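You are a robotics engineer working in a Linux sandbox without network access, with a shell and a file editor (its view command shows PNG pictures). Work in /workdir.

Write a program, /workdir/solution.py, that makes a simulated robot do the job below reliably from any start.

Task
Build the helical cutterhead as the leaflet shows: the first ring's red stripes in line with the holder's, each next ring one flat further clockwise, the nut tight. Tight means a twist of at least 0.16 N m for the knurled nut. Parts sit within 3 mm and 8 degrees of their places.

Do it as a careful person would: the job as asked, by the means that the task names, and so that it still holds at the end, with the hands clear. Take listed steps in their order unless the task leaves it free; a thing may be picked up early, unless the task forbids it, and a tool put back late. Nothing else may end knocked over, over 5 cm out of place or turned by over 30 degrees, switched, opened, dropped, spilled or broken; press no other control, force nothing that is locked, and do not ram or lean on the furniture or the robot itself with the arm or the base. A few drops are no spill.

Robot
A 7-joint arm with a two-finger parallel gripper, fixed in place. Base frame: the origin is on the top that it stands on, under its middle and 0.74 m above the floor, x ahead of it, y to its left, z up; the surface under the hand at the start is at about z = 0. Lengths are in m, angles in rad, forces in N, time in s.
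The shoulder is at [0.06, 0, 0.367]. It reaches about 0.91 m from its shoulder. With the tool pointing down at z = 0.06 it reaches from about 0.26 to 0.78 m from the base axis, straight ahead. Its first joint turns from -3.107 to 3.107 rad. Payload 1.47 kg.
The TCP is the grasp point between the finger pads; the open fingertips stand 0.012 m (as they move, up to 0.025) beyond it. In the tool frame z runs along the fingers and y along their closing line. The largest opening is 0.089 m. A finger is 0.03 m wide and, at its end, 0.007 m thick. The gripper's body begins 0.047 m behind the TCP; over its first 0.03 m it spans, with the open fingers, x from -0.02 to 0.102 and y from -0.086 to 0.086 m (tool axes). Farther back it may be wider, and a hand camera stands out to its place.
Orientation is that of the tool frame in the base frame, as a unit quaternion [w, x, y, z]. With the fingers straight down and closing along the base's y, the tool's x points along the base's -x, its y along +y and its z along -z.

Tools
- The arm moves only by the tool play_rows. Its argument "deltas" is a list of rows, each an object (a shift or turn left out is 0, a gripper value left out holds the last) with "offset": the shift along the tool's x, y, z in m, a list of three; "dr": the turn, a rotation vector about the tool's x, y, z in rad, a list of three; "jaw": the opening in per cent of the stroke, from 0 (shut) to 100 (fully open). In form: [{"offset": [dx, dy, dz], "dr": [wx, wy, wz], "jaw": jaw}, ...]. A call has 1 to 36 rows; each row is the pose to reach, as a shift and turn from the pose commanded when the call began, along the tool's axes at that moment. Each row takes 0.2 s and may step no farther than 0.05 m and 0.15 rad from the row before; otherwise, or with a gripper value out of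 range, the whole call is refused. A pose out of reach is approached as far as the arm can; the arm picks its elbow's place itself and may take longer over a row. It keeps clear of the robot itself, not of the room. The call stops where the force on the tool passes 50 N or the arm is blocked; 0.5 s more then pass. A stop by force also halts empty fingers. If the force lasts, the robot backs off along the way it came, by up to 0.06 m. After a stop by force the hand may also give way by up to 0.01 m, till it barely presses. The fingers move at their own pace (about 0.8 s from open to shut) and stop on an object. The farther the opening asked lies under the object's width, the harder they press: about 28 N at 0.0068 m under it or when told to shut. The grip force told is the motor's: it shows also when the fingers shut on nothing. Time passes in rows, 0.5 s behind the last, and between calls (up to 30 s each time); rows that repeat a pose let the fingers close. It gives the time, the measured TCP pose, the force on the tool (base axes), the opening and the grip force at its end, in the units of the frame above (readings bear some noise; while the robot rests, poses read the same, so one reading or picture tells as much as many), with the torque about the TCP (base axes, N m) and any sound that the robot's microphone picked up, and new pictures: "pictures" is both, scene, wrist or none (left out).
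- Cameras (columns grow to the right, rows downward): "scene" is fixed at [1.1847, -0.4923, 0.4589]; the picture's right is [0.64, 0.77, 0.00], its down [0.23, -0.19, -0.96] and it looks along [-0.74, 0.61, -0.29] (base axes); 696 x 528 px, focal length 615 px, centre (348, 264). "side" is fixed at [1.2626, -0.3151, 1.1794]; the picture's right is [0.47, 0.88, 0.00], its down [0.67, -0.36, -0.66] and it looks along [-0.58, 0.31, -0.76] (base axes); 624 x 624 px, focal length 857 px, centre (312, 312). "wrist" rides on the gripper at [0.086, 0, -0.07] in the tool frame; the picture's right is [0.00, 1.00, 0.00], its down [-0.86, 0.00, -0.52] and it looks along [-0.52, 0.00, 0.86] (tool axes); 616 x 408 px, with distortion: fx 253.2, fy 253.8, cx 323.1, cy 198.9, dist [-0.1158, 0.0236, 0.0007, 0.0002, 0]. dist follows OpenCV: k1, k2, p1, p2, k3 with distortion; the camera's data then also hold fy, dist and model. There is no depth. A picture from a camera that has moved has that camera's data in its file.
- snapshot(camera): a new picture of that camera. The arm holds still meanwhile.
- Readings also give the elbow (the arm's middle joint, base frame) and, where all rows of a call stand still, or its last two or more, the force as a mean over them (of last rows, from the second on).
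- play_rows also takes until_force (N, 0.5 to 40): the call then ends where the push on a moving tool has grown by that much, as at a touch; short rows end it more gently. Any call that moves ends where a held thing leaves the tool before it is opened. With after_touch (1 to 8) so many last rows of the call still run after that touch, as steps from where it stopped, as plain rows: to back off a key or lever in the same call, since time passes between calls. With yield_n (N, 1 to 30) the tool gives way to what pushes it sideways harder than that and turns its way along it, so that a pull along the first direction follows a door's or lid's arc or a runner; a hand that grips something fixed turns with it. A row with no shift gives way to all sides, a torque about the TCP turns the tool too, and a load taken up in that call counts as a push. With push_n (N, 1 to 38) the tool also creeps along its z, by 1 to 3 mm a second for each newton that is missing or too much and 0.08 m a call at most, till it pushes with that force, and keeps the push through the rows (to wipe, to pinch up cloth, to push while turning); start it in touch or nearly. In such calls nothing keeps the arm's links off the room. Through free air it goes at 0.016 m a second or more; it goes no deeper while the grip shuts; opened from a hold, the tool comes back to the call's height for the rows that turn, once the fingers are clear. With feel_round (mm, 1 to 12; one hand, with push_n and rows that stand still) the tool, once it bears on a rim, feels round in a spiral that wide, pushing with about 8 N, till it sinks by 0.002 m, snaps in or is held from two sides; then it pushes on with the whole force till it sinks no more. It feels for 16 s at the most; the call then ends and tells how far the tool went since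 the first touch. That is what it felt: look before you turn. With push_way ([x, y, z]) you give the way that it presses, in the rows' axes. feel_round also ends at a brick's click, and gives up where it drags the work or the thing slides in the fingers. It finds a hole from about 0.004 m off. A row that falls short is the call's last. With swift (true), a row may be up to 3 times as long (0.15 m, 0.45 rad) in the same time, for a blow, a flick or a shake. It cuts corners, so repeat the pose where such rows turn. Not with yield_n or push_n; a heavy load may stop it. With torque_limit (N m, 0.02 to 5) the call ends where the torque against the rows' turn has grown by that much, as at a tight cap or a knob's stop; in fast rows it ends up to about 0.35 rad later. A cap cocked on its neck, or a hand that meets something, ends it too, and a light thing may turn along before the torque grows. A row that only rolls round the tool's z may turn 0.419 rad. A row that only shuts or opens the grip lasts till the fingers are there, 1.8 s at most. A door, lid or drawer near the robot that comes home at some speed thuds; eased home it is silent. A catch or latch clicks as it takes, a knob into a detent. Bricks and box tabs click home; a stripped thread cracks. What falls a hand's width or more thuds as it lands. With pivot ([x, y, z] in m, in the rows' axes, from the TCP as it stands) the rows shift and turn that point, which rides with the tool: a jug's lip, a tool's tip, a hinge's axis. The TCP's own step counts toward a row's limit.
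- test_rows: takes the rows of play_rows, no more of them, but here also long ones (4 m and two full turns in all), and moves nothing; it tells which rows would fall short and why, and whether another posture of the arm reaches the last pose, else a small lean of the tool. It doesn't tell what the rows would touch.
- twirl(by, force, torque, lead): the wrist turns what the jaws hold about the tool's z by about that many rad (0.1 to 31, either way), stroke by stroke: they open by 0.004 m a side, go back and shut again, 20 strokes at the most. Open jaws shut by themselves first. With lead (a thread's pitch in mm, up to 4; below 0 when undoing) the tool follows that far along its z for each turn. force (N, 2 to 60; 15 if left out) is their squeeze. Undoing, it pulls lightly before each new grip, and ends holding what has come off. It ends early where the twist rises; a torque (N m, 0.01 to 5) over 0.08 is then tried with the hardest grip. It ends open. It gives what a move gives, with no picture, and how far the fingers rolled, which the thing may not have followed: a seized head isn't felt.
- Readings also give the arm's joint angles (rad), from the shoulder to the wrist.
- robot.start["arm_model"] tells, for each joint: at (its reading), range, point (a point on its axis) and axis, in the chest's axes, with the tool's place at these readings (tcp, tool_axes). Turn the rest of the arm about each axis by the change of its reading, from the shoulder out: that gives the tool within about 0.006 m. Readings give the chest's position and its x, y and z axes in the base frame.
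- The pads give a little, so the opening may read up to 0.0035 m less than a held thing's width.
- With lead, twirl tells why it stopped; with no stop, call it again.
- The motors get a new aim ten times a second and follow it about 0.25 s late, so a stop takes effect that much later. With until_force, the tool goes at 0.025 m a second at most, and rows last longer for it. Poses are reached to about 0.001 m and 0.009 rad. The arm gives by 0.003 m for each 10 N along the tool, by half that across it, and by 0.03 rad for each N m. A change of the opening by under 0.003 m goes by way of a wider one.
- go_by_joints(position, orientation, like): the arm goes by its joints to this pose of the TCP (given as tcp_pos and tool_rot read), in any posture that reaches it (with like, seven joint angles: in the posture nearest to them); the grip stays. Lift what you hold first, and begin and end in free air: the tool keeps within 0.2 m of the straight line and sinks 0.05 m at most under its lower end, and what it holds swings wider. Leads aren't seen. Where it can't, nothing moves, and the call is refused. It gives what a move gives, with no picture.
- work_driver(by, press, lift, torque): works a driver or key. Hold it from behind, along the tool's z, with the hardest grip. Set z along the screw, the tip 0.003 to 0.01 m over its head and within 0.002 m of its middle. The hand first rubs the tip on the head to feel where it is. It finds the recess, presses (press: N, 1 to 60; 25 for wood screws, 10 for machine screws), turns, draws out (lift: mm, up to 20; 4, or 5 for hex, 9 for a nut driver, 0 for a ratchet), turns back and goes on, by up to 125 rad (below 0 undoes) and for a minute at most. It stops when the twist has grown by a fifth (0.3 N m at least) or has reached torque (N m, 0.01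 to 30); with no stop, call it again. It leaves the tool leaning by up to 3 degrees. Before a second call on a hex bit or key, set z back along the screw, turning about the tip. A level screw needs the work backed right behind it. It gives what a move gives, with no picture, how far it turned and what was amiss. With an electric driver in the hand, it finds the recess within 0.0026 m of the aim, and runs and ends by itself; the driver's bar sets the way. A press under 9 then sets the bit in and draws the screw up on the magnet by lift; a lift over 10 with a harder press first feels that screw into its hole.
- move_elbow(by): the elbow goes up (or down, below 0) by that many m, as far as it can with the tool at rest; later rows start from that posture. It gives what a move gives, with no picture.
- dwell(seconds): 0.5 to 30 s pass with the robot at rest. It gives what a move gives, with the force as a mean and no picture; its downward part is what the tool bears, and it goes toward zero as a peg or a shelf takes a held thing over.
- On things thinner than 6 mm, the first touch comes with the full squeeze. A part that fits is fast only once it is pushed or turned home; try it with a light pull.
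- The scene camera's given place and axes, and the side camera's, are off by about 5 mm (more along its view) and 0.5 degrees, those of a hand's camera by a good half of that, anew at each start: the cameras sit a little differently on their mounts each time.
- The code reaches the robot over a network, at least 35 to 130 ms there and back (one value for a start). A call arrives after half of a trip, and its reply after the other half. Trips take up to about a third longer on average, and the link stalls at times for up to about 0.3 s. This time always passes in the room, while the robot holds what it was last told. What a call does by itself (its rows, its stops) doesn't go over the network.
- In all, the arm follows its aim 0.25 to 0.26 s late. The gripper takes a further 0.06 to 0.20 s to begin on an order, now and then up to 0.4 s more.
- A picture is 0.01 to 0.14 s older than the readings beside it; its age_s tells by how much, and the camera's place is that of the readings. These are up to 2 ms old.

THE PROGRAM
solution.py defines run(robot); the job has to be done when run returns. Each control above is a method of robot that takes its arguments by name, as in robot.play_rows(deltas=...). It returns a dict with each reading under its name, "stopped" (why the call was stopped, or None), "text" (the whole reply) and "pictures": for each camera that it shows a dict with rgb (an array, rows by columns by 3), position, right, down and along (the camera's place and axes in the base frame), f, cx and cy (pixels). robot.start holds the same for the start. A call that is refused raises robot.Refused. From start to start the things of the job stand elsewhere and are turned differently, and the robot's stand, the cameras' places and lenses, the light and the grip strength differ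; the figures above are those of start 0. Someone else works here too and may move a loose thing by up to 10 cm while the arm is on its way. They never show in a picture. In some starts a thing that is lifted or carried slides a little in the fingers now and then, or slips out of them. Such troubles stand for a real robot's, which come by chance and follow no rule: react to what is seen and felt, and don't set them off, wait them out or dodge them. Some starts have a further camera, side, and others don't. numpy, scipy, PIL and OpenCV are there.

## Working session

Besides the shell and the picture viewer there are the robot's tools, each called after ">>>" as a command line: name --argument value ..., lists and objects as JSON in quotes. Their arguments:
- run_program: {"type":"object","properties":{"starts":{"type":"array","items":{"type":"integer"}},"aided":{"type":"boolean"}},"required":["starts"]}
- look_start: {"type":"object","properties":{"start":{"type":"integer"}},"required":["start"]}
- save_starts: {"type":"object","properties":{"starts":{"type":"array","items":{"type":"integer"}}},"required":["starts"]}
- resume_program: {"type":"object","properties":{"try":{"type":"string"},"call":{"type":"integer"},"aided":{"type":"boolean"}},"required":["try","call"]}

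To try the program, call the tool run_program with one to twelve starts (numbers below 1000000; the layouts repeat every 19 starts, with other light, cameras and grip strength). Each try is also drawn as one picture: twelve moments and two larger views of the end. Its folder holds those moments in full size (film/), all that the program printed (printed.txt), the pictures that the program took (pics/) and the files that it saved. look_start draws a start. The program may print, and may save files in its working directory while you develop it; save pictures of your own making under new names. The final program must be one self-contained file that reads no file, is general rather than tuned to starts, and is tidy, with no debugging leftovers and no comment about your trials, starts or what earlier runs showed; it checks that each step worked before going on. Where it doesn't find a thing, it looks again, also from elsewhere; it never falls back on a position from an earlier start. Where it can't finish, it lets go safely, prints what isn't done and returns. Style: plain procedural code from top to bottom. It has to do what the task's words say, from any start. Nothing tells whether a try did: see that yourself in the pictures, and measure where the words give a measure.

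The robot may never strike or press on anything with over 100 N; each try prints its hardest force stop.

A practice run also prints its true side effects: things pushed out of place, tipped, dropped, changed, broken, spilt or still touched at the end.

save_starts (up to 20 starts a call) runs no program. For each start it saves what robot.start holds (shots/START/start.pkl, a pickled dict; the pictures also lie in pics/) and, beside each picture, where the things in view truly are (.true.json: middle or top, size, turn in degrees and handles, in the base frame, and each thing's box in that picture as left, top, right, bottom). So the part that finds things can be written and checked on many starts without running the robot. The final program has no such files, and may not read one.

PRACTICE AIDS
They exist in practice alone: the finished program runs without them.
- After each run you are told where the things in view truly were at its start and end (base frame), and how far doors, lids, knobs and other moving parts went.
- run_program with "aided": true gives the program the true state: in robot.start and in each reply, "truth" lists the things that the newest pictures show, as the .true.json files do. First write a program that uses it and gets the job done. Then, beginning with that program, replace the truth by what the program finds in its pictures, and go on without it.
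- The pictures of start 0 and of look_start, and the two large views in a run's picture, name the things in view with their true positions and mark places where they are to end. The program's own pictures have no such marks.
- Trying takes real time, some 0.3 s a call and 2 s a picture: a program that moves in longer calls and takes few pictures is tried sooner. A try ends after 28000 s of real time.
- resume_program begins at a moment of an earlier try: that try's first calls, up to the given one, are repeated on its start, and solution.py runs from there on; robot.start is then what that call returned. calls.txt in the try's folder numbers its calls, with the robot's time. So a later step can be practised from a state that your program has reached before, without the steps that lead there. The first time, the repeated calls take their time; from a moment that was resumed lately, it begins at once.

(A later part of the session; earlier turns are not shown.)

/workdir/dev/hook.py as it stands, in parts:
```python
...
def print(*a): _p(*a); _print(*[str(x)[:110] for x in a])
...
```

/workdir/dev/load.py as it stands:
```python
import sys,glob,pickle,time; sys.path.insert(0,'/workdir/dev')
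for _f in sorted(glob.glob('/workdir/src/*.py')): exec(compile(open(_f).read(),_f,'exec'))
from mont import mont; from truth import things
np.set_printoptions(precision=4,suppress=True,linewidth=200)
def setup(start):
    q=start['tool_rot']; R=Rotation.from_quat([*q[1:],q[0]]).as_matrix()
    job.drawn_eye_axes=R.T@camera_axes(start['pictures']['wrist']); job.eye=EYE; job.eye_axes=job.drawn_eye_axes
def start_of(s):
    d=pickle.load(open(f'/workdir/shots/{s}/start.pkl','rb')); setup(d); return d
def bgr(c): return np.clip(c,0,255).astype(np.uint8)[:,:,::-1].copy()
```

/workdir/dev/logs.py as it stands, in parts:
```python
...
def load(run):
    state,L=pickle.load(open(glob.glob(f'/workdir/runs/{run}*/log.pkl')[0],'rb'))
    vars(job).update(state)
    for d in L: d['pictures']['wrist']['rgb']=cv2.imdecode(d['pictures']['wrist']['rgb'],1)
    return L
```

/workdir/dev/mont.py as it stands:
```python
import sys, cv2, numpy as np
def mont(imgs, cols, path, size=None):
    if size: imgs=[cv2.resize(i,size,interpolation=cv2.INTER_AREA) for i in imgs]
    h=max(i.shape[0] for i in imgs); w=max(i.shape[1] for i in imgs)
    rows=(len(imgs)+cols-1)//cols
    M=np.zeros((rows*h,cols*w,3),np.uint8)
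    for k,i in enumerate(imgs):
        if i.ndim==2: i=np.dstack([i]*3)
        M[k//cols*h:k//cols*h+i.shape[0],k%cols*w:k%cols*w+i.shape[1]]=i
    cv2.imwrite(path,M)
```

```bash
cd /workdir && cat src/d_see.py
```

```text
# ---------------------------------------------------------------- seeing parts

def circle(radius, count, start=0.0, end=2 * math.pi):
    """Rows of (x, y, normal x, normal y) along an arc."""
    angles = start + (np.arange(count) + 0.5) / count * (end - start)
    normals = np.column_stack([np.cos(angles), np.sin(angles)])
    return np.hstack([radius * normals, normals])


def segment(a, b, count):
    a, b = np.array(a), np.array(b)
    points = a + (np.arange(count)[:, None] + 0.5) / count * (b - a)
    normal = np.array([b[1] - a[1], a[0] - b[0]]) / np.linalg.norm(b - a)
    return np.hstack([points, np.tile(normal, (count, 1))])


def polygon(points, count):
    return np.vstack([segment(a, b, count) for a, b in zip(points, np.roll(points, -1, axis=0))])


def stripe(half_width, start, end):
    return polygon([(-half_width, start), (half_width, start), (half_width, end), (-half_width, end)], 7)


def outline(kind):
    """The edges on a part's top face. A ring's stripes lie along y, and the pulley's mark towards -y."""
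    size = SIZES[kind]
    if kind == RING:
        hexagon = [size.bore / math.cos(math.pi / 6) * unit(k * math.pi / 3)[:2] for k in range(6)]
        cutters = [segment((size.radius * unit(a) - 0.006 * unit(a + math.pi / 2))[:2],
                           (size.radius * unit(a) + 0.006 * unit(a + math.pi / 2))[:2], 5)
                   for a in np.arange(4) * math.pi / 2]
        edges = [polygon(hexagon, 7), stripe(0.0045, 0.0128, 0.0236), stripe(0.0045, -0.0128, -0.0236)] + cutters
    elif kind == PULLEY:
        edges = [circle(size.radius, 60), circle(size.bore, 24, -0.88, math.pi + 0.88),
                 segment((-0.005, -0.0064), (0.005, -0.0064), 8), stripe(0.0019, -0.0103, -0.0228)]
    elif kind == BEARING:
        edges = [circle(size.radius, 45), circle(0.0150, 30), circle(0.0120, 30), circle(size.bore, 45)]
    else:
        edges = [circle(size.radius, 60), circle(size.bore, 48)]
    return np.vstack(edges)


def contrast(picture, edges, tops, axes, probe):
    """Change of colour across each edge point, for each of several poses of a top face."""
    both = np.vstack([edges[:, :2] + probe * edges[:, 2:], edges[:, :2] - probe * edges[:, 2:]])
    colours = sample(picture, tops[:, None] + both @ axes[:, :, :2].transpose(0, 2, 1))[0]
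    shades = np.dstack([brightness(colours), 3 * tint(colours)])
    return np.linalg.norm(shades[:, :len(edges)] - shades[:, len(edges):], axis=-1)


def fit(picture, thing, spans, frame=np.eye(3), shown=slice(None)):
    """The thing moved to where its outline lies best on the picture, with a score from 0 to 1.

    The spans tell how far it may shift along, and turn about, the axes of the frame.
    """
    edges, height = outline(thing.kind)[shown], SIZES[thing.kind].height
    top, axes = thing.place + height * thing.axes[:, 2], thing.axes
    pixel = np.linalg.norm(top - camera_place(picture)) / picture.lens["f"]
    spans = np.array(spans, float)
    steps = np.linspace(-1, 1, 7 if np.count_nonzero(spans) <= 3 else 5)
    trials = np.array(list(itertools.product(*[steps * span if span else [0.0] for span in spans])))
    while spans[:3].max() > 0.2 * pixel:
        tops = top + trials[:, :3] @ frame.T
        turns = turned(trials[:, 3:] @ frame.T) @ axes
        probe = max(pixel, spans[:3].max() / 3)
        best = np.sqrt(contrast(picture, edges, tops, turns, probe) + 0.05).mean(axis=1).argmax()
        top, axes = tops[best], turns[best]
        trials, spans = trials / 2, spans / 2
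    score = np.tanh(contrast(picture, edges, top[None], axes[None], pixel) / 0.25).mean()
    return SimpleNamespace(kind=thing.kind, place=top - height * axes[:, 2], axes=axes, score=score)


def foreign(colours):
    """From 0 for the colour of the bench to 1 for any other."""
    return np.clip((np.linalg.norm(tint(colours) - job.bench_tint, axis=-1) - 0.04) / 0.08, 0, 1)


def recognise(picture, centre):
    """The kind and the turn of the part whose top face has its middle here."""
    angles = np.arange(72) * math.pi / 36
    rays = np.array([unit(a) for a in angles])
    colours = sample(picture, centre + np.arange(40)[:, None, None] * 0.001 * rays)[0]   # a row for each mm
    green, warm = np.median(tint(colours) - job.bench_tint, axis=1).T
    light = brightness(colours) - np.median(brightness(colours[34:]))
    red = ndimage.uniform_filter1d(redness(colours[14:23]).mean(axis=0), 3, mode="wrap")
    stripes = np.minimum(red[:36], red[36:]) - np.median(red)
    if stripes.max() > 0.3:
        return RING, angles[stripes.argmax()] + math.pi / 2
    if green[14:23].mean() > 0.08:
        return HOUSING, 0.0
    if warm[10:15].max() > 0.1 or np.median(foreign(colours[19:21])) < 0.5:
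        wide_bore = np.median(light[10:13]) - np.median(light[6:8]) > 0.3
        return (BEARING if wide_bore else NUT), 0.0
    if np.median(light[12:20]) < 0.15:
        return COLLAR, 0.0
    mark = ndimage.uniform_filter1d(light[12:21].mean(axis=0), 3, mode="wrap")
    return PULLEY, angles[mark.argmin()] + math.pi / 2


def locate(picture, kind, place):
    """The part of this kind that stands near this place, if one does."""
    height, turn = SIZES[kind].height, 0.15 if kind in KEYED else 0
    for span in (0.007, 0.003):
        thing = SimpleNamespace(kind=kind, place=place, axes=spin(recognise(picture, place + up(height))[1]))
        thing = fit(picture, thing, [span, span, 0, 0, 0, turn])
        place = thing.place
        if recognise(picture, place + up(height))[0] != kind:
            return None
    return thing if thing.score > 0.65 else None


def identify(picture, middle):
    """The part that is seen round this point, taken to stand on the bench; or None."""
    eye, things = camera_place(picture), []
    for kind, size in SIZES.items():
        depth = (eye[2] - job.holder[2] - size.height / 2) / (eye[2] - middle[2])
        things.append(locate(picture, kind, eye + (middle - eye) * depth - up(size.height / 2)))
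    return max(filter(None, things), key=lambda thing: thing.score, default=None)


def band(inner, outer, cell):
    radii = apart(level_grid((0, 0), 0, outer, cell), np.zeros(2))
    inside = ((radii >= inner) & (radii <= outer)).astype(np.float32)
    return inside / inside.sum()


def bench_view(picture, grid):
    """The colours of the bench on a level grid, and where it is seen steeply and not hidden."""
    eye, origin, cell = camera_place(picture), grid[0, 0], grid[0, 1, 0] - grid[0, 0, 0]
    colours, seen = sample(picture, grid)
    seen = (seen & (apart(grid, eye) < 0.85 * eye[2])).astype(np.uint8)
    for body in fixed_bodies():
        shadow = eye + (body - eye) * (eye[2] - origin[2]) / np.maximum(eye[2] - body[:, 2:], 0.02)
        cv2.fillConvexPoly(seen, cv2.convexHull(np.rint((shadow - origin)[:, :2] / cell).astype(np.int32)), 0)
    return colours, seen > 0


def find_parts(picture):
    """The parts that lie on the bench in this picture: round patches with bare bench about them."""
    cell = 0.002
    grid = level_grid(camera_place(picture), 0.012, camera_place(picture)[2], cell)
    colours, seen = bench_view(picture, grid)
    grey = colours.mean(axis=-1).astype(np.uint8)
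    glare = np.clip((np.log((grey + 8.0) / (cv2.medianBlur(grey, 41) + 8.0)) - 0.18) / 0.1, 0, 1)
    other, seen = (np.maximum(foreign(colours), glare) * seen).astype(np.float32), seen.astype(np.float32)
    scores = []
    for radius in (0.0155, 0.019, 0.024):
        face, around = band(0.55 * radius, radius, cell), band(radius + 0.005, radius + 0.011, cell)
        around_seen = np.maximum(cv2.filter2D(seen, -1, around), 0.01)
        score = cv2.filter2D(other, -1, face) - cv2.filter2D(other, -1, around) / around_seen
        scores.append(score * (around_seen > 0.4))
    score = np.max(scores, axis=0)
    whole = cv2.filter2D(seen, -1, band(0, 0.026, cell)) > 0.9
    found = []
    while score.max() > 0.5:
        best = np.unravel_index(score.argmax(), score.shape)
        score[apart(grid, grid[best]) < 0.036] = 0
        if whole[best]:
            found.append(identify(picture, grid[best]))
    return list(filter(None, found))


def survey(picture):
    """Brings the list of loose parts and the map of bare bench up to date."""
    colours, seen = bench_view(picture, job.map)
    job.bare[seen] = foreign(colours[seen]) < 0.5
    found = find_parts(picture)
    covered = job.map[ndimage.binary_erosion(seen, iterations=3)]
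    job.things = found + [old for old in job.things
                          if not (apart(covered, old.place) < 0.008).any()
                          and all(apart(old.place, new.place) > 0.025 for new in found)]
```

```bash
cd /workdir && cat src/e_room.py src/f_move.py src/g_start.py
```

```text
# ---------------------------------------------------------------- the holder and the leaflet

def on_holder(points):
    return job.holder + points @ spin(job.holder_yaw).T


def fixed_bodies():
    """Corner points of the convex bodies that can hide the bench."""
    plate = corners(-PLATE * [1, 1, 0], PLATE) * [1.03, 1.04, 1]
    rim = np.array([unit(a) for a in np.arange(12) * math.pi / 6])
    stack = np.vstack([0.030 * rim, 0.030 * rim + up(job.stack)])
    shaft = np.vstack([0.016 * rim, 0.012 * rim + up(SHAFT_TOP + 0.004)])
    bodies = [on_holder(body) for body in (plate, stack, shaft)]
    if job.leaflet is not None:
        side = np.array([[0, -0.004, 0], LEAFLET_TOP, [0, LEAFLET_DEPTH, 0]])
        wedge = np.vstack([side + [x, 0, 0] for x in (-LEAFLET_HALF - 0.004, LEAFLET_HALF + 0.004)])
        bodies.append(job.leaflet + wedge @ spin(job.leaflet_yaw).T)
    return bodies


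def plate_template(yaw, cell):
    """Weights for a top view of the holder: its white plate against the bench, the screws and the stripes."""
    points = np.abs(level_grid((0, 0), 0, 0.09, cell) @ spin(yaw))
    x, y = points[..., 0], points[..., 1]
    weights = np.zeros(x.shape, np.float32)
    weights[(x < PLATE[0] + 0.012) & (y < PLATE[1] + 0.012)] = -1
    weights[(x < PLATE[0]) & (y < PLATE[1])] = 1
    weights[np.hypot(x, y) < 0.024] = 0
    weights[(x < 0.0045) & (np.abs(y - STRIPES[-1, 1]) < 0.009)] = -1
    weights[apart(points, SCREWS[-1]) < 0.0045] = -1
    return (weights / np.where(weights > 0, (weights > 0).sum(), (weights < 0).sum()) / 2).astype(np.float32)


def match_plate(picture, centre, half, cell, yaws):
    """Score, place and turn of the best match for the holder's plate."""
    grid = level_grid(centre, PLATE[2], half + 0.09, cell)
    colours, seen = sample(picture, grid)
    light = brightness(colours).astype(np.float32)
    allowed = seen & (np.abs(grid[..., :2] - centre[:2]).max(axis=-1) <= half)
    matches = []
    for yaw in yaws:
        weights = plate_template(yaw, cell)
        mean, square = (cv2.filter2D(values, -1, np.abs(weights)) for values in (light, light * light))
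        score = cv2.filter2D(light, -1, weights) / np.sqrt(np.maximum(square - mean * mean, 0) + 0.01) * allowed
        best = np.unravel_index(score.argmax(), score.shape)
        matches.append((score[best], grid[best] * [1, 1, 0], yaw))
    return max(matches, key=lambda match: match[0])


def spot_holder(picture):
    score, place, yaw = match_plate(picture, picture.tcp, 0.5, 0.003, np.arange(36) * math.pi / 36)
    around = sample(picture, level_grid(place, 0, 0.16, 0.004))
    job.holder, job.holder_yaw = place, yaw
    job.bench_tint = np.median(tint(around[0][around[1]]), axis=0)
    return score > 0.6


def leaflet_score(pictures, places, yaw):
    """How well paper lies inside, and bare bench outside, the lower part of a leaflet at each of the places."""
    along, slope = np.array([1.0, 0, 0]), LEAFLET_TOP / np.linalg.norm(LEAFLET_TOP)
    foot = np.linspace(-0.2, 0.2, 16)[:, None] * along
    inside, outside = [foot + 0.008 * slope], [foot - [0, 0.006, 0]]
    for side in (-1, 1):
        edge = np.linspace(0.01, 0.12, 6)[:, None] * slope + side * LEAFLET_HALF * along
        inside.append(edge - side * 0.006 * along)
        outside.append(edge + side * 0.006 * along)
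    points = places[:, None] + np.vstack(inside + outside) @ spin(yaw).T
    total, count = 0, 0
    for picture in pictures:
        colours, seen = sample(picture, points)
        (paper, bench), (paper_seen, bench_seen) = np.split(foreign(colours), 2, axis=1), np.split(seen, 2, axis=1)
        total = total + ((paper - bench) * (paper_seen & bench_seen)).sum(axis=1)
        count = count + (paper_seen & bench_seen).sum(axis=1)
    return total / (count + 10)


def spot_leaflet(pictures):
    """Looks for the leaflet along both long sides of the plate; the holder's y axis then points to it."""
    matches = []
    for side, skew in itertools.product((0, math.pi), np.radians(np.arange(-12, 13, 2))):
        yaw = job.holder_yaw + side + skew
        places = job.holder + level_grid((0, 0.22), 0, 0.14, 0.007).reshape(-1, 3) @ spin(yaw).T
        scores = leaflet_score(pictures, places, yaw)
        matches.append((scores.max(), places[scores.argmax()], yaw, side))
    score, place, yaw, side = max(matches, key=lambda match: match[0])
    job.dev("leaflet %.2f" % score)
    if score > 0.4:
        job.leaflet, job.leaflet_yaw, job.holder_yaw = place, yaw, job.holder_yaw + side
    return score > 0.4


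# ---------------------------------------------------------------- room for the hand

def wrist_of(pose):
    fingers = hand_axes(pose)[:, 2]
    back = pose[:3] - 0.247 * fingers
    outward = back - SHOULDER - (back - SHOULDER) @ fingers * fingers
    return back - 0.076 * outward / np.linalg.norm(outward)


def within_reach(pose, margin=0.0):
    flange = pose[:3] - 0.17 * hand_axes(pose)[:, 2]
    return (np.linalg.norm(wrist_of(pose) - SHOULDER) < ARM_REACH - margin
            and apart(flange, SHOULDER) > 0.165 + 4 * margin
            and abs(pose[3] - bearing_of(pose)) < (2.7 if pose[4] == 0 else 2.2))


def hull(opening):
    """Points all over the fingers, and all over the gripper's body and its camera, in the tool frame."""
    def fill(low, high, spacing):
        counts = np.ceil(np.abs(np.subtract(high, low)) / spacing).astype(int) + 1
        return np.array(list(itertools.product(*map(np.linspace, low, high, counts))))
    fingers = [fill(low, high, 0.011) for low, high in finger_boxes(opening)]
    body = [fill((-0.060, -0.045, -0.29), (0.045, 0.045, -0.075), 0.024),
            fill((-0.025, -0.045, -0.115), (0.125, 0.045, -0.047), 0.024)]
    return np.vstack(fingers), np.vstack(body)


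def box_distance(points, half_x, half_y, top):
    return np.maximum(np.maximum(np.abs(points[:, 0]) - half_x, np.abs(points[:, 1]) - half_y), points[:, 2] - top)


def post_distance(points, centre, radius, top):
    return np.maximum(apart(points, centre) - radius, points[:, 2] - top)


def room_distance(points, things):
    """How near the points come to the holder, the leaflet, the space behind it, and the things."""
    distances = [box_distance((points - job.holder) @ spin(job.holder_yaw), *PLATE),
                 post_distance(points, job.holder, 0.027, job.stack),
                 post_distance(points, job.holder, 0.013, SHAFT_TOP)]
    if job.leaflet is not None:
        local = (points - job.leaflet) @ spin(job.leaflet_yaw)
        face = np.cross([1, 0, 0], LEAFLET_TOP) / np.linalg.norm(LEAFLET_TOP)
        distances += [np.maximum(local @ face, box_distance(local, LEAFLET_HALF, 1, LEAFLET_TOP[2])) - 0.005,
                      LEAFLET_DEPTH - local[:, 1]]
    distances += [post_distance(points, thing.place, SIZES[thing.kind].radius + 0.001, SIZES[thing.kind].height + 0.002)
                  for thing in things]
    return min(distance.min() for distance in distances)


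def stand_distance(points):
    """How near the points come to the robot's own foot plate, column and pole."""
    return min(box_distance(points - [0.0025, 0.0475, 0], 0.1225, 0.1675, 0.10).min(),
               post_distance(points, SHOULDER, 0.07, 0.45).min(),
               post_distance(points, np.array([-0.08, 0.16]), 0.035, 1.5).min())


def clearance(poses, shape, things):
    """The least gap that the hand and the forearm leave at these poses."""
    fingers = np.vstack([pose[:3] + shape[0] @ hand_axes(pose).T for pose in poses])
    body = np.vstack([pose[:3] + shape[1] @ hand_axes(pose).T for pose in poses])
    forearm = np.vstack([np.linspace(wrist_of(pose), SHOULDER + up(0.15), 16)[:9] for pose in poses])
    hand = np.vstack([fingers, body])
    near = [thing for thing in things if apart(thing.place, poses[0]) < 0.2]
    return min(room_distance(hand, near), stand_distance(hand), body[:, 2].min() - 0.005,
               room_distance(forearm, []) - 0.055)


# ---------------------------------------------------------------- moving

def note(reply):
    job.reply, job.tcp = reply, np.array(reply["tcp_pos"])
    job.tool = Rotation.from_quat(np.roll(reply["tool_rot"], -1)).as_matrix()
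    return reply


def rows_for(poses, opening=None):
    """Rows count from the pose last commanded, which is kept in job.aim and job.aim_axes."""
    grip = {} if opening is None else {"jaw": 100 * min(opening / STROKE, 1.0)}
    rows = [np.array([(pose[:3] - job.aim) @ job.aim_axes,
                      Rotation.from_matrix(job.aim_axes.T @ hand_axes(pose)).as_rotvec()]) for pose in poses]
    count = math.ceil(max(np.linalg.norm(rows[0], axis=1) / [0.048, 0.145]))
    bridge = [rows[0] * k / count for k in range(1, count)]
    return [{"offset": shift.tolist(), "dr": turn.tolist(), **grip} for shift, turn in bridge + rows]


def adopt():
    """Takes the measured pose for the commanded one, after a call that the robot steered itself."""
    job.aim, job.aim_axes, job.adrift = job.tcp, job.tool, True
    heading = math.atan2(job.tool[0, 1], -job.tool[1, 1])
    lean = math.atan2(job.tool[:, 2] @ unit(heading), -job.tool[2, 2])
    job.pose = hand_pose(job.tcp, heading, 0.05 * round(lean / 0.05))


def play(poses, opening=None, **options):
    """Plays one row for each pose; false if a touch ended a descent early."""
    reply = note(job.robot.play_rows(deltas=rows_for(poses, opening), **options))
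    goal, stop = poses[-1], reply["stopped"] or ""
    job.dev("track", goal)
    twist = Rotation.from_matrix(job.tool.T @ hand_axes(goal)).magnitude()
    if "on the row's line" in stop:
        goal = np.array([*goal[:2], job.tcp[2], *goal[3:]])
    elif stop or "out of reach" in reply["text"] or np.linalg.norm(job.tcp - goal[:3]) > 0.012 or twist > 0.08:
        adopt()
        raise Setback(stop or "a pose was out of reach")
    job.pose, job.aim, job.aim_axes = goal, goal[:3], hand_axes(goal)
    return not stop


def line(start, end, stride=0.04):
    count = math.ceil(max(np.linalg.norm((end - start)[:3]) / stride, np.linalg.norm((end - start)[3:]) / 0.12, 1))
    return list(np.linspace(start, end, count + 1)[1:])


def sweep(start, end):
    """Poses on a way that is nearly straight but keeps off the robot's column."""
    ends = np.array([[bearing_of(p), apart(p, SHOULDER), *p[2:]] for p in (start, end)])
    bow = (1 - math.cos((ends[1, 0] - ends[0, 0]) / 2)) * ends[:, 1].mean()
    for count in itertools.count(1):
        poses = []
        for share in np.linspace(0, 1, count + 1):
            bearing, radius, *rest = ends[0] + share * (ends[1] - ends[0])
            radius = max(radius - 4 * share * (1 - share) * bow, min(0.3, radius))
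            poses.append(np.array([*(SHOULDER + radius * unit(bearing))[:2], *rest]))
        if all(len(line(a, b)) == 1 for a, b in zip(poses, poses[1:])):
            return poses[1:]


def gate(pose):
    """The pose at travelling height from which the hand comes down to this one."""
    over = raised(pose, max(TRAVEL - pose[2], 0))
    outward = np.array([*unit(bearing_of(pose)), 0, 0])
    for shift in sorted(np.arange(-0.3, 0.3, 0.01), key=abs):
        if apart(pose, SHOULDER) + shift > 0.2 and within_reach(over + shift * outward, 0.02):
            return over + shift * outward
    return over


def follow(poses, opening=None):
    for first in range(0, len(poses), 22):
        play(poses[first:first + 22], opening)


def move(pose, opening=None):
    follow(line(job.pose, pose), opening)


def jump(pose):
    """Goes by the joints, elbow up; this also sets the commanded pose anew."""
    bearing = bearing_of(pose)
    turn = np.roll(Rotation.from_matrix(hand_axes(pose)).as_quat(), 1)
    reply = note(job.robot.go_by_joints(position=pose[:3].tolist(), orientation=turn.tolist(),
                                        like=[bearing, 0.0, 0.0, 1.9, 0.0, 1.2, bearing - pose[3]]))
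    job.pose, job.aim, job.aim_axes, job.adrift = pose, pose[:3], hand_axes(pose), False
    if reply["stopped"]:
        adopt()
        raise Setback(reply["stopped"])


def travel(pose, opening=None):
    """Up, across and down to a pose; an elbow that has wandered to the side is raised on the way."""
    start, end = gate(job.pose), gate(pose)
    follow(line(job.pose, start) + sweep(start, end), opening)
    if abs((job.reply["elbow"] - SHOULDER) @ unit(bearing_of(wrist_of(end)) + math.pi / 2)) > 0.06:
        job.dev("elbow %s" % job.reply["joint angles"])
        note(job.robot.move_elbow(by=0.3))
        job.dev("elbow %s %s" % (job.reply["joint angles"], job.reply["text"].split("\n")[-1]))
    if job.adrift:
        jump(end)
    if not np.allclose(end, pose):
        move(pose)


def rows_in_reach(poses):
    return "fall short" not in job.robot.test_rows(deltas=rows_for(poses))["text"]


def lower(height, force):
    """Goes straight down until the TCP is at this height or the hand feels that force."""
    return play(line(job.pose, raised(job.pose, height - job.pose[2]), 0.005), until_force=force)


def set_fingers(opening):
    play([job.pose], opening)
    return job.reply["grip_width"]


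def look():
    play([job.pose], pictures="wrist")
    return picture_of(job.reply)


def lookout(point):
    """A pose at travelling height from which the camera looks down on a point."""
    bearing, distance = bearing_of(point), apart(point, SHOULDER)
    radius = np.clip(distance - 0.06, 0.27, 0.6)
    lean = np.clip(math.atan2(distance - radius - 0.086, 0.39) + 0.33, 0.0, 0.75)
    return np.array([*(SHOULDER + radius * unit(bearing))[:2], TRAVEL, bearing, lean])


def look_at(point):
    travel(lookout(point), STROKE)
    picture = look()
    survey(picture)
    return picture


# ---------------------------------------------------------------- getting one's bearings

def begin(robot):
    job.robot, job.stack, job.leaflet, job.things, job.held = robot, STEPS[0].seat, None, [], None
    job.map = level_grid(SHOULDER, 0.012, 0.95, 0.01)
    job.bare = np.zeros(job.map.shape[:2], bool)
    note(robot.start)
    job.drawn_eye_axes = job.tool.T @ camera_axes(robot.start["pictures"]["wrist"])
    job.eye, job.eye_axes = EYE, job.drawn_eye_axes
    adopt()


def find_holder():
    found = spot_holder(picture_of(job.robot.start))
    first = bearing_of(job.holder if found else job.tcp)
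    jump(np.array([*(SHOULDER + 0.35 * unit(first))[:2], 0.4, first, 0.3]))
    if found and spot_holder(look()):
        return
    for distance, swing in itertools.product((0.42, 0.65), (0, 0.7, -0.7, 1.4, -1.4)):
        travel(raised(lookout(SHOULDER + distance * unit(first + swing)), 0.08))
        if spot_holder(look()):
            return
    raise Setback("the holder wasn't found")


def mark_pixel(picture, centre, red):
    """The middle of a screw or a stripe near this point, if it is seen whole."""
    grid = level_grid(centre, centre[2], 0.014 if red else 0.009, 0.00025)
    colours, seen = sample(picture, grid)
    values = colours[..., 0] - colours[..., 1] if red else -colours.mean(axis=-1)
    ground, peak = np.percentile(values, (50, 96))
    labels = ndimage.label(ndimage.binary_fill_holes(values > (ground + peak) / 2))[0]
    blob = labels == labels[len(grid) // 2, len(grid) // 2]
    area = blob.sum() * 0.25 ** 2
    whole = seen[blob].all() and blob[1:-1, 1:-1].sum() == blob.sum()
    if whole and peak - ground > 25 and (130 < area < 190 if red else 50 < area < 95):
        return project(picture, grid[blob].mean(axis=0))
    return None


def calibrate(pictures):
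    """Fits the camera's mount and the holder's pose to the plate's marks; tells how many marks agree."""
    marks, sights = np.vstack([SCREWS, STRIPES]), []
    for picture in pictures:
        _, place, yaw = match_plate(picture, job.holder, 0.02, 0.001, job.holder_yaw + np.arange(-4, 5) * 0.02)
        for index, mark in enumerate(marks):
            pixel = mark_pixel(picture, place + spin(yaw) @ mark, index >= len(SCREWS))
            if pixel is not None:
                sights.append((picture, mark, pixel))

    def misses(values):
        job.eye, job.eye_axes = EYE + values[:3], job.drawn_eye_axes @ turned(values[3:6])
        job.holder, job.holder_yaw = values[6:9], values[9]
        expected = [0.2 * values[:3] / 0.004, 0.2 * values[3:6] / 0.007, 0.2 * values[8:9] / 0.002]
        return np.concatenate(expected + [project(picture, on_holder(mark)) - pixel for picture, mark, pixel in sights])

    guess = np.array([0, 0, 0, 0, 0, 0, *job.holder, job.holder_yaw])
    left = misses(least_squares(misses, guess, loss="soft_l1", f_scale=0.3, x_scale=0.001).x)
    job.dev("calibrated %d %.2f" % (len(sights), left[7:].std()))
    return (np.abs(left[7:].reshape(-1, 2)).max(axis=1) < 1).sum()


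def look_round_holder(views):
    """Pictures from those of the views (heading, lean, forward, aside, height) that the hand can take."""
    pictures, shape = [], hull(STROKE)
    for turn, lean, forward, aside, height in views:
        heading = bearing_of(job.holder) + turn
        pose = hand_pose(job.holder + spin(heading) @ [forward, aside, height], heading, lean)
        if within_reach(pose, 0.01) and (height >= TRAVEL or clearance([pose], shape, []) > 0.012):
            try:
                travel(pose, STROKE)
                pictures.append(look())
            except Setback as setback:
                print(f"A view of the holder is left out: {setback}.")
    return pictures


def measure_bench():
    """Finds the holder and the leaflet, and calibrates the camera on the holder: from high up, then from close by."""
    find_holder()
    high = look_round_holder([(0, 0.3, -0.03, 0.18, TRAVEL), (0, 0.3, -0.03, -0.18, TRAVEL), (0, 0.5, 0, 0, 0.4),
                              (1.6, 0.2, 0, 0, TRAVEL), (-1.6, 0.2, 0, 0, TRAVEL)])
    calibrate(high)
    if not spot_leaflet(high):
        sides = [look_at(on_holder(np.array([0, y, 0]))) for y in (-0.18, 0.18)]
        if not spot_leaflet(high + sides):
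            raise Setback("the leaflet wasn't found")
    low = look_round_holder([(-1.9, 0, 0, 0, 0.18), (-1.9, -0.6, 0.06, 0, 0.2), (0, 0, 0, 0, 0.18),
                             (1.9, -0.6, 0.06, 0, 0.2), (1.9, 0, 0, 0, 0.18)])
    if calibrate(high + low) < 12:
        raise Setback("the holder couldn't be measured")
    for picture in high:
        survey(picture)
```

```bash
cd /workdir && cat src/h_pick.py src/i_build.py dev/hook.py
```

```text
# ---------------------------------------------------------------- picking up

HOVER = 0.045                   # over a grip, for the last look


def opening_for(kind):
    return 2 * SIZES[kind].radius + 0.011


def grip_pose(thing, heading, lean):
    """A leaning hand holds the part nearer to the pads' lower corner."""
    size = SIZES[thing.kind]
    along = -0.012 * np.clip(lean / 0.6, -1, 1)
    contact = thing.place + up(size.lift + (0.015 - abs(along)) * abs(math.sin(lean)))
    offset = hand_axes([0, 0, 0, heading, lean]) @ [along, 0, fingertip(2 * size.radius)]
    return hand_pose(contact - offset, heading, lean)


def plan_grips(thing, headings, leans):
    """The grips that are in reach and leave room all the way down, the best first."""
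    others = [other for other in job.things if apart(other.place, thing.place) > 0.02]
    shape, rated = hull(opening_for(thing.kind)), []
    for heading, lean in itertools.product(headings, leans):
        pose = grip_pose(thing, heading, lean)
        if within_reach(pose) and within_reach(raised(pose, HOVER)):
            gap = clearance([pose], shape, others)
            if gap > 0.002:
                gap = min(gap, clearance(line(raised(pose, HOVER), gate(pose), 0.07), shape, []))
            if gap > 0.002:
                rated.append((3 * abs(lean) + 0.1 * abs(pose[3] - bearing_of(pose)) - min(gap, 0.012) / 0.012, pose))
    return [pose for _, pose in sorted(rated, key=lambda item: item[0])]


def square_grips(thing):
    """Grips from straight above with which the part can go on the shaft; a ring is taken by its cutters' flats."""
    yaw = yaw_of(thing.axes)
    headings = yaw + np.arange(0, 2 * math.pi, math.pi / 2 if thing.kind == RING else math.pi / 18)
    if thing.kind == PULLEY:
        headings = headings[np.abs(wrap(headings - yaw + job.holder_yaw - bearing_of(job.holder))) < 2.4]
    return plan_grips(thing, headings, [0.0])


def leaning_grips(thing):
    return plan_grips(thing, bearing_of(thing.place) + np.arange(-12, 13) * math.pi / 18, np.arange(-4, 6) * 0.15)


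def come_over(grips, opening):
    """Brings the hand over the first of the grips that the arm can really go down to."""
    for _ in range(8):
        if not grips:
            break
        pose = grips[0]
        travel(gate(pose), opening)
        if rows_in_reach(line(job.pose, raised(pose, HOVER)) + [pose]):
            move(raised(pose, HOVER))
            return pose
        grips = [other for other in grips if other[4] != pose[4] or abs(other[3] - pose[3]) > 0.8]
    return None


def in_hand(picture, thing):
    return SimpleNamespace(kind=thing.kind, place=(thing.place - picture.tcp) @ picture.tool,
                           axes=picture.tool.T @ thing.axes)


def held_at(tcp, tool):
    return SimpleNamespace(kind=job.held.kind, place=tcp + tool @ job.held.place, axes=tool @ job.held.axes)


def pick(thing, grips):
    """Takes hold of a part with one of the grips; false if the arm reaches none of them."""
    size = SIZES[thing.kind]
    pose = come_over(grips, opening_for(thing.kind))
    if pose is None:
        return False
    seen = locate(look(), thing.kind, thing.place)
    job.dev("pre", seen)
    job.things = [other for other in job.things if other is not thing]
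    if seen is None or apart(seen.place, thing.place) > 0.006:
        raise Setback(f"the {thing.kind} isn't where it was seen")
    turn = wrap(yaw_of(seen.axes) - yaw_of(thing.axes), math.pi / 2) if thing.kind == RING else 0.0
    pose = grip_pose(seen, pose[3] + turn, pose[4])
    move(raised(pose, 0.035))
    if not lower(pose[2], 8) and job.pose[2] > pose[2] + 0.002:
        raise Setback(f"a finger met something beside the {thing.kind}")
    width = set_fingers(0.0)
    picture = look()
    seen = fit(picture, seen, [0.004, 0.004, 0, 0, 0, 0.15 if thing.kind in KEYED else 0])
    job.dev("grip", seen)
    if not -0.005 < width - 2 * size.radius < 0.004:
        raise Setback(f"the fingers didn't close on the {thing.kind}")
    job.held = in_hand(picture, seen)
    move(raised(job.pose, HOVER))
    return True


def free_spots(near):
    """Places with bare bench all round that the hand reaches well from above, the nearest first."""
    radius = apart(job.map, SHOULDER)
    room = np.minimum(ndimage.distance_transform_edt(job.bare) * 0.01, 0.08)
    good = (room > 0.045) & (radius > 0.28) & (radius < 0.62) & (apart(job.map, job.holder) > 0.14)
    spots = job.map[good] * [1, 1, 0] + up(job.holder[2])
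    return spots[np.argsort(apart(spots, near) - 15 * room[good])]


def put_down():
    """Sets the held part down on a free spot, with the lean at which it was taken."""
    kind, lean = job.held.kind, job.pose[4]
    spots = free_spots(job.tcp)
    while len(spots):
        spot, spots = spots[0], spots[apart(spots, spots[0]) > 0.05]
        thing = SimpleNamespace(kind=kind, place=spot, axes=np.eye(3))
        if any(apart(other.place, spot) < 0.085 for other in job.things):
            continue
        pose = come_over(plan_grips(thing, bearing_of(spot) + np.arange(-6, 7) * 0.3, [lean]), None)
        if pose is None:
            continue
        lower(pose[2] - 0.004, 4)
        if job.pose[2] < pose[2] + 0.008:
            let_go()
            move(raised(pose, HOVER))
            return spot
        move(raised(pose, HOVER))
    raise Setback(f"there is no free place for the {kind}")


def holding():
    return job.held is not None and job.reply["grip_width"] > 2 * SIZES[job.held.kind].radius - 0.006


def let_go():
    set_fingers(opening_for(job.held.kind))
    job.held = None


def search(kind):
    """Looks over the bench, outwards from the holder, until a part of this kind is known."""
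    places = [on_holder(np.array([x, y, 0.0])) for y in (0.0, -0.24, 0.2) for x in (0.0, 0.26, -0.26, 0.52, -0.52)]
    for place in sorted(places, key=lambda place: apart(place, job.holder)):
        if any(thing.kind == kind for thing in job.things):
            return
        if apart(place, SHOULDER) < 1.0 and abs(bearing_of(place)) < 2.3 and clearance([lookout(place)], hull(STROKE), []) > 0:
            look_at(place)
    if not any(thing.kind == kind for thing in job.things):
        raise Setback(f"no {kind} was found")


def choose(kind):
    """The part of this kind to take next: one that has room for the fingers, and near the shaft before that grows thick."""
    things = sorted((thing for thing in job.things if thing.kind == kind), key=lambda thing: apart(thing.place, job.holder))
    return next((thing for thing in things if square_grips(thing)), things[0] if things else None)


def fetch(kind):
    """Ends with a part of this kind held from straight above; one that can't be taken so is first moved."""
    search(kind)
    place = choose(kind).place
    for _ in range(4):
        look_at(place)
        nearby = [thing for thing in job.things if thing.kind == kind and apart(thing.place, place) < 0.12]
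        if not nearby:
            raise Setback(f"the {kind} isn't where it was seen")
        thing = min(nearby, key=lambda thing: apart(thing.place, place))
        job.dev("hover", thing)
        if pick(thing, square_grips(thing)):
            return
        if not pick(thing, leaning_grips(thing)):
            raise Setback(f"the {kind} can't be reached")
        place = put_down()
    raise Setback(f"the {kind} can't be taken from above")


# ---------------------------------------------------------------- building

def over_shaft(step, height):
    """The hand's pose that holds the part on the shaft's axis, turned as the step asks, its foot at this height."""
    heading = bearing_of(job.holder)
    if step.turn is not None:
        ahead = yaw_of(hand_axes(np.zeros(5)) @ job.held.axes)
        heading += wrap(job.holder_yaw + step.turn - ahead - heading, math.pi if step.kind == RING else 2 * math.pi)
    offset = hand_axes([0, 0, 0, heading, 0]) @ job.held.place
    return hand_pose(job.holder + up(height) - offset, heading)


def foot_height():
    return held_at(job.tcp, job.tool).place[2] - job.holder[2]


def check_hold():
    """Measures anew how the part sits in the fingers; it may have slid towards their tips."""
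    picture = look()
    if not holding():
        raise Setback(f"the {job.held.kind} has slipped out of the fingers")
    turn = 0.1 if job.held.kind in KEYED else 0
    seen = fit(picture, held_at(picture.tcp, picture.tool), [0, 0.001, 0.009, 0, 0, turn], picture.tool)
    job.dev("held", seen)
    job.held = in_hand(picture, seen)


def push_down(deepest):
    """Lowers the held part; at each touch it presses lightly and gives way to the side force of the chamfer."""
    play([job.pose] * 2)
    weight, stalls = np.array(job.reply["mean force"]), 0
    while stalls < 3 and not lower(deepest, 6):
        before = job.tcp[2]
        follow(line(job.pose, raised(job.pose, max(deepest - job.pose[2], -0.004)), 0.001))
        play([job.pose] * 2)
        push = job.reply["mean force"] - weight
        job.dev("press %.4f push %s" % (job.tcp[2] - deepest, push))
        if job.pose[2] < deepest + 0.0005 and np.hypot(*push[:2]) < 2.5:
            return
        move(np.array([*(job.pose[:2] + np.clip(0.0003 * push[:2], -0.001, 0.001)), job.tcp[2], *job.pose[3:]]))
        stalls += job.tcp[2] > before - 0.002


def slide_on(step):
    """Lowers the held part over the shaft: to its seat, to the thread's start, or as far as the palm allows."""
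    goal = THREAD_START if step.kind == NUT else step.seat
    push_down(max(over_shaft(step, goal - 0.002)[2], job.holder[2] + PALM_CLEAR))
    job.dev("down %.4f" % (foot_height() - goal))
    if foot_height() > max(goal + 0.003, SHAFT_TOP - 0.012):
        raise Setback(f"the {step.kind} doesn't go on the shaft")


def tighten():
    """Runs the nut down until the twist rises, and tries it once more. The fingertips keep off the pulley."""
    tight = 0
    for _ in range(10):
        reply = note(job.robot.twirl(by=12, force=15, torque=NUT_TWIST, lead=1.5))
        adopt()
        job.dev("twirl %s %s" % (reply["fingers rolled"], reply["stopped"]))
        tight = tight + 1 if "twist" in (reply["stopped"] or "") else 0
        if tight == 2:
            return
        height = STEPS[-1].seat + 0.006 + fingertip(2 * SIZES[NUT].radius)
        move(np.array([*(job.holder + up(height)), *job.pose[3:]]))
    raise Setback("the nut doesn't get tight")


def on_shaft(step):
    """Looks from over the shaft for the step's part: on its seat, higher up, or None."""
    size, axes = SIZES[step.kind], spin(job.holder_yaw + (step.turn or 0.0))
    heading = bearing_of(job.holder) + wrap(yaw_of(axes) - bearing_of(job.holder), math.pi)
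    move(raised(job.pose, max(OVERLOOK - job.pose[2], 0)))
    move(hand_pose(job.holder + up(OVERLOOK), heading if step.kind in KEYED else job.pose[3]))
    picture = look()
    ahead, aside, _ = (outline(step.kind)[:, :2] @ axes[:, :2].T @ picture.tool).T
    shown = (np.hypot(ahead, aside) > size.bore + 0.002) & ((ahead > 0) | (np.abs(aside) > 0.013))
    guesses = [SimpleNamespace(kind=step.kind, place=job.holder + up(height), axes=axes)
               for height in np.arange(step.seat, SHAFT_TOP, 0.005)]
    spans = [0, 0, 0.004, 0, 0, 0 if step.turn is None else 0.2]
    part = max((fit(picture, guess, spans, shown=shown) for guess in guesses), key=lambda part: part.score)
    job.dev("seat", part)
    kind, yaw = recognise(picture, part.place + up(size.height))
    striped = kind == RING and abs(wrap(yaw - yaw_of(part.axes), math.pi)) < 0.25
    return part if part.score > 0.6 and (striped or step.kind != RING) else None


def seated(step, part):
    return (part is not None and abs(part.place[2] - job.holder[2] - step.seat) < 0.003
            and (step.turn is None or abs(wrap(yaw_of(part.axes) - job.holder_yaw - step.turn)) < math.radians(7)))


def take_on_shaft(part):
    """Takes hold of a part that has stayed on the shaft."""
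    size = SIZES[part.kind]
    pose = grip_pose(part, job.pose[3], 0.0)
    pose[2] = max(pose[2] + 0.002, job.holder[2] + PALM_CLEAR)
    if pose[2] - fingertip(2 * size.radius) > part.place[2] + size.height - 0.004:
        raise Setback(f"the {part.kind} hangs too low on the shaft to be gripped")
    set_fingers(opening_for(part.kind))
    lower(pose[2], 8)
    set_fingers(0.0)
    job.held = in_hand(job, part)
    if not holding():
        raise Setback(f"the fingers didn't close on the {part.kind}")


def recover(step):
    """Gets the hand empty and clear after a setback, and looks; gives the step's part if that is on the shaft."""
    place, at_shaft = job.tcp, apart(job.tcp, job.holder) < 0.02
    if holding() and not (at_shaft and foot_height() < THREAD_START + 0.001):
        put_down()
        return None
    job.held = None
    set_fingers(max(job.reply["grip_width"] + 0.008, opening_for(step.kind) if at_shaft else 0.04))
    part = on_shaft(step) if at_shaft else None
    if part is None:
        move(raised(job.pose, HOVER))
        look_at(place)
    return part


def mount(step):
    """Fits the step's part; after a setback it goes on from what it then sees."""
    for attempt in range(12):
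        try:
            part = recover(step) if attempt else None
            if part is None:
                fetch(step.kind)
                travel(over_shaft(step, SHAFT_TOP + 0.02))
                check_hold()
                move(over_shaft(step, SHAFT_TOP + 0.016))
            elif seated(step, part) and step.kind != NUT:
                return
            else:
                take_on_shaft(part)
            if part is None or step.kind != NUT:
                slide_on(step)
            if step.kind == NUT:
                tighten()
            let_go()
            if seated(step, on_shaft(step)):
                return
            raise Setback(f"the {step.kind} isn't seen on its seat")
        except Setback as setback:
            print(f"Setback: {setback}.")
            job.dev("setback")
    raise Setback(f"the {step.kind} couldn't be fitted")


def withdraw():
    """Leaves the hand empty and high over the work."""
    try:
        if holding():
            put_down()
    except Setback:
        travel(over_shaft(STEPS[0], SHAFT_TOP + 0.1))
    move(gate(job.pose))


def run(robot):
    begin(robot)
    done = 0
    try:
        measure_bench()
        job.dev("bench")
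        for step in STEPS:
            mount(step)
            job.stack, done = step.seat + SIZES[step.kind].height, done + 1
        print("The cutterhead is built.")
    except (Setback, robot.Refused) as setback:
        print(f"Stopped: {setback}. Not done: {', '.join(step.kind for step in STEPS[done:])}.")
    withdraw()


# ================================================================ development only
import pickle, time, traceback, copy
np.set_printoptions(precision=1, suppress=True, linewidth=200)
_LOG = []; _OUT = []; _TRACK = []
def _p(*a): _OUT.append(' '.join(str(x) for x in a))
_print = print
def print(*a): _p(*a); _print(*[str(x)[:110] for x in a])
class _Robot:
    def __init__(self, robot):
        self.r = robot; self.start = robot.start; self.Refused = robot.Refused; self.n = 0; self.last = None
    def __getattr__(self, name):
        def call(**kw):
            self.n += 1
            r = getattr(self.r, name)(**kw)
            if name != 'test_rows':
                if r.get('stopped') and "row's line" not in r['stopped']: _p('   [%d %.0fs] %s: %s' % (self.n, r.get('time_s', 0), name, r['stopped'][:200]))
                for l in r['text'].split('\n'):
                    if any(w in l for w in ('heard', 'out of reach', 'felt')): _p('   [%d] text: %s' % (self.n, l[:200]), r.get('joint angles'))
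            elif 'fall short' in r['text']: _p('   [%d] test: %s' % (self.n, r['text'][:300]))
            if r.get('pictures'):
                d = {k: v for k, v in r.items() if k != 'text'}; d['pictures'] = {'wrist': dict(r['pictures']['wrist'])}
                d['pictures']['wrist']['rgb'] = cv2.imencode('.png', d['pictures']['wrist']['rgb'])[1]
                d['n'] = self.n; d['stack'] = job.stack; d['held'] = copy.deepcopy(job.held); d['tags'] = []
                _LOG.append(d); self.last = d
            return r
        return call
def _state(): return copy.deepcopy({k: v for k, v in vars(job).items() if k not in ('robot', 'dev', 'reply', 'map')})
def _dev(tag, thing=None):
    rb = job.robot; head = '[%d %.0fs] %s' % (rb.n, job.reply['time_s'], tag)
    if tag == 'track':
        e = job.tcp - thing[:3]; tw = Rotation.from_matrix(job.tool.T @ hand_axes(thing)).magnitude()
        if not job.reply['stopped']:
            _TRACK.append((rb.n, *e, tw, *thing, *job.reply['joint angles']))
            if np.linalg.norm(e) > 0.005 or tw > 0.04: _p(head, e * 1000, '%.3f' % tw, job.reply['joint angles'])
    elif tag == 'bench':
        _p(head, 'holder', job.holder * 1000, '%.1f' % math.degrees(job.holder_yaw), 'eye', (job.eye - EYE) * 1000, 'leaflet', (job.leaflet - job.holder) @ spin(job.holder_yaw) * 1000, len(job.things))
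    elif thing is None:
        _p(head, 'F', np.array(job.reply['force']), 'w %.4f' % job.reply['grip_width'])
    else:
        rb.last['tags'].append((tag, copy.deepcopy(thing))); text = ''
        T = [t for t in rb.last.get('truth', []) if t['name'] == thing.kind]
        if T:
            mid = thing.place + thing.axes[:, 2] * (0.014 if thing.kind == HOUSING else SIZES[thing.kind].height) / 2
            t = min(T, key=lambda t: np.linalg.norm(t['centre'] - mid))
            text = 'err %s tilt %s' % ((mid - t['centre']) * 1000, t['tilt'])
            if thing.kind in (RING, PULLEY): text += ' yaw %.1f' % wrap(math.degrees(yaw_of(thing.axes)) - t['yaw'], 180 if thing.kind == RING else 360)
        _p(head, thing.kind, thing.place * 1000, 'yaw %.0f' % math.degrees(yaw_of(thing.axes)), 'score %.2f' % thing.score, 'rel %.2f lean %.2f' % (job.pose[3] - bearing_of(job.pose), job.pose[4]), text)
job.dev = _dev
_run = run
def run(robot):
    t0 = time.time(); c0 = time.process_time()
    try: _run(_Robot(robot))
    except Exception: _p(traceback.format_exc()); _print(traceback.format_exc()[-900:])
    print('real %.0f s, cpu %.0f s, robot %.0f s, calls %d' % (time.time() - t0, time.process_time() - c0, job.reply['time_s'], job.robot.n))
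    state = {k: v for k, v in vars(job).items() if k not in ('robot', 'dev', 'reply')}; state['track'] = np.array(_TRACK)
    pickle.dump((state, _LOG), open('log.pkl', 'wb')); open('dev.txt', 'w').write('\n'.join(_OUT) + '\n')
```

```bash
cd /workdir && ls; ls dev view | head -100; python3 -c "
import json
d=json.load(open('start0/pics/000_side.true.json')) if __import__('os').path.exists('start0/pics/000_side.true.json') else None
print(d)
"; ls start0/pics shots | head -40; cat dev/logs.py dev/show.py dev/ed.py
```

```text
build.sh
dev
pics
runs
shots
solution.py
src
src_bak1
start0
view
dev:
base.py
cal0.py
cam.py
cov.py
ed.py
fing.py
fix0.pkl
holder0.py
hook.py
kin.py
lay.py
load.py
logs.py
m1.py
mont.py
show.py
t1.py
t10.py
t11.py
t12.py
t2.py
t3.py
t4.py
t5.py
t6.py
t7.py
t8.py
t9.py
tops.py
truth.py

view:
a.png
b.png
scene_a.png
scene_b.png
show.png
show_a.png
top_a.png
top_b.png
wrist_a.png
wrist_b.png
None
shots:
0
1
10
11
12
13
14
15
16
17
18
2
3
4
5
6
7
8
9

start0/pics:
000_scene.json
000_scene.png
000_side.json
000_side.png
000_wrist.json
000_wrist.png
exec(open('/workdir/dev/load.py').read())
import builtins
def load(run):
    state,L=pickle.load(open(glob.glob(f'/workdir/runs/{run}*/log.pkl')[0],'rb'))
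    vars(job).update(state)
    for d in L: d['pictures']['wrist']['rgb']=cv2.imdecode(d['pictures']['wrist']['rgb'],1)
    return L
import sys; sys.path.insert(0,'dev')
exec(open('dev/load.py').read())
import pickle
run=sys.argv[1]; ns=[int(a) for a in sys.argv[2:]]
state,log=pickle.load(open(f'runs/{run}/log.pkl','rb'))
ims=[]
for d in log:
    if d['n'] in ns:
        im=cv2.imdecode(d['pictures']['wrist']['rgb'],1)[...,::-1].copy()
        cv2.putText(im,str(d['n']),(5,25),0,0.8,(0,255,255),2); ims.append(im)
        print(d['n'], d['tcp_pos'], d['grip_width'], [(t['name'],t['centre'],t['yaw'],t['tilt']) for t in d.get('truth',[]) if np.linalg.norm(np.array(t['centre'][:2])-d['tcp_pos'][:2])<0.1])
while len(ims)%2: ims.append(ims[0]*0)
cv2.imwrite('view/show.png',np.vstack([np.hstack(ims[i:i+2]) for i in range(0,len(ims),2)]))
def sub(f,a,b):
    f='/workdir/'+f; s=open(f).read(); assert s.count(a)==1,(f,a,s.count(a)); open(f,'w').write(s.replace(a,b))
def between(f,a,b,new):
    f='/workdir/'+f; s=open(f).read(); assert s.count(a)==1,(f,a,s.count(a)); i=s.index(a); j=s.index(b,i+1) if b else len(s); open(f,'w').write(s[:i]+new+s[j:])
```

```bash
cd /workdir && ls shots/0 shots/0/pics runs | head -80; python3 -c "
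import json,glob
f=glob.glob('shots/0/pics/*wrist*.true.json')[0]
d=json.load(open(f))
print(json.dumps(d)[:3500])
"; cat dev/load.py
```

```text
runs:
002_start4
003_start0
004_start0
005_start0
006_start0
007_start0
008_start0
009_start1
009_start2
009_start3
009_start8
010_start1
010_start2
010_start3
010_start8
011_start8
012_start8
013_start17
013_start2
013_start3
013_start9
014_start10
014_start11
014_start4
014_start5
014_start6
014_start7

shots/0:
pics
start.pkl

shots/0/pics:
000_scene.json
000_scene.png
000_scene.true.json
000_side.json
000_side.png
000_side.true.json
000_wrist.json
000_wrist.png
000_wrist.true.json
{"time_s": 0.0, "things": [{"name": "cutter ring", "centre": [0.38, 0.081, 0.008], "size": [0.052, 0.052, 0.015], "yaw": -29.0, "tilt": 0, "foot_top_z": [0.0, 0.015], "box": [287, 127, 310, 152]}, {"name": "cutter ring", "centre": [0.332, 0.167, 0.008], "size": [0.052, 0.052, 0.015], "yaw": -96.0, "tilt": 0, "foot_top_z": [0.0, 0.015], "box": [325, 104, 351, 131]}, {"name": "cutter ring", "centre": [0.229, 0.101, 0.008], "size": [0.052, 0.052, 0.015], "yaw": 144.0, "tilt": 0, "foot_top_z": [0.0, 0.015], "box": [292, 52, 318, 79]}, {"name": "cutter ring", "centre": [0.52, 0.292, 0.008], "size": [0.052, 0.052, 0.015], "yaw": -138.0, "tilt": 0, "foot_top_z": [0.0, 0.015], "box": [375, 183, 397, 204]}, {"name": "cutter ring", "centre": [0.253, 0.191, 0.008], "size": [0.052, 0.052, 0.015], "yaw": 3.0, "tilt": 0, "foot_top_z": [0.0, 0.015], "box": [337, 65, 364, 92]}, {"name": "cutter ring", "centre": [0.205, 0.288, 0.008], "size": [0.052, 0.052, 0.015], "yaw": 5.0, "tilt": 0, "foot_top_z": [0.0, 0.015], "box": [386, 39, 416, 69]}, {"name": "cutter ring", "centre": [0.298, 0.272, 0.008], "size": [0.052, 0.052, 0.015], "yaw": 162.0, "tilt": 0, "foot_top_z":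 [0.0, 0.015], "box": [374, 88, 401, 116]}, {"name": "end collar", "centre": [0.376, 0.282, 0.005], "size": [0.043, 0.043, 0.01], "yaw": -32.0, "tilt": 0, "foot_top_z": [0.0, 0.01], "box": [378, 127, 398, 147]}, {"name": "ball bearing", "centre": [0.602, 0.108, 0.005], "size": [0.034, 0.034, 0.01], "yaw": 82.0, "tilt": 0, "foot_top_z": [0.0, 0.01], "box": [306, 214, 320, 227]}, {"name": "bearing housing", "centre": [0.468, 0.05, 0.007], "size": [0.052, 0.052, 0.014], "yaw": -29.0, "tilt": 0, "foot_top_z": [0.0, 0.014], "box": [277, 164, 298, 186]}, {"name": "drive pulley", "centre": [0.796, 0.052, 0.012], "size": [0.049, 0.049, 0.024], "yaw": -35.0, "tilt": 0, "foot_top_z": [0.0, 0.024], "box": [288, 266, 305, 281]}, {"name": "knurled nut", "centre": [0.707, 0.16, 0.007], "size": [0.029, 0.029, 0.013], "yaw": 96.0, "tilt": 0, "foot_top_z": [0.0, 0.013], "box": [327, 244, 337, 255]}]}
import sys,glob,pickle,time; sys.path.insert(0,'/workdir/dev')
for _f in sorted(glob.glob('/workdir/src/*.py')): exec(compile(open(_f).read(),_f,'exec'))
from mont import mont; from truth import things
np.set_printoptions(precision=4,suppress=True,linewidth=200)
def setup(start):
    q=start['tool_rot']; R=Rotation.from_quat([*q[1:],q[0]]).as_matrix()
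    job.drawn_eye_axes=R.T@camera_axes(start['pictures']['wrist']); job.eye=EYE; job.eye_axes=job.drawn_eye_axes
def start_of(s):
    d=pickle.load(open(f'/workdir/shots/{s}/start.pkl','rb')); setup(d); return d
def bgr(c): return np.clip(c,0,255).astype(np.uint8)[:,:,::-1].copy()
```

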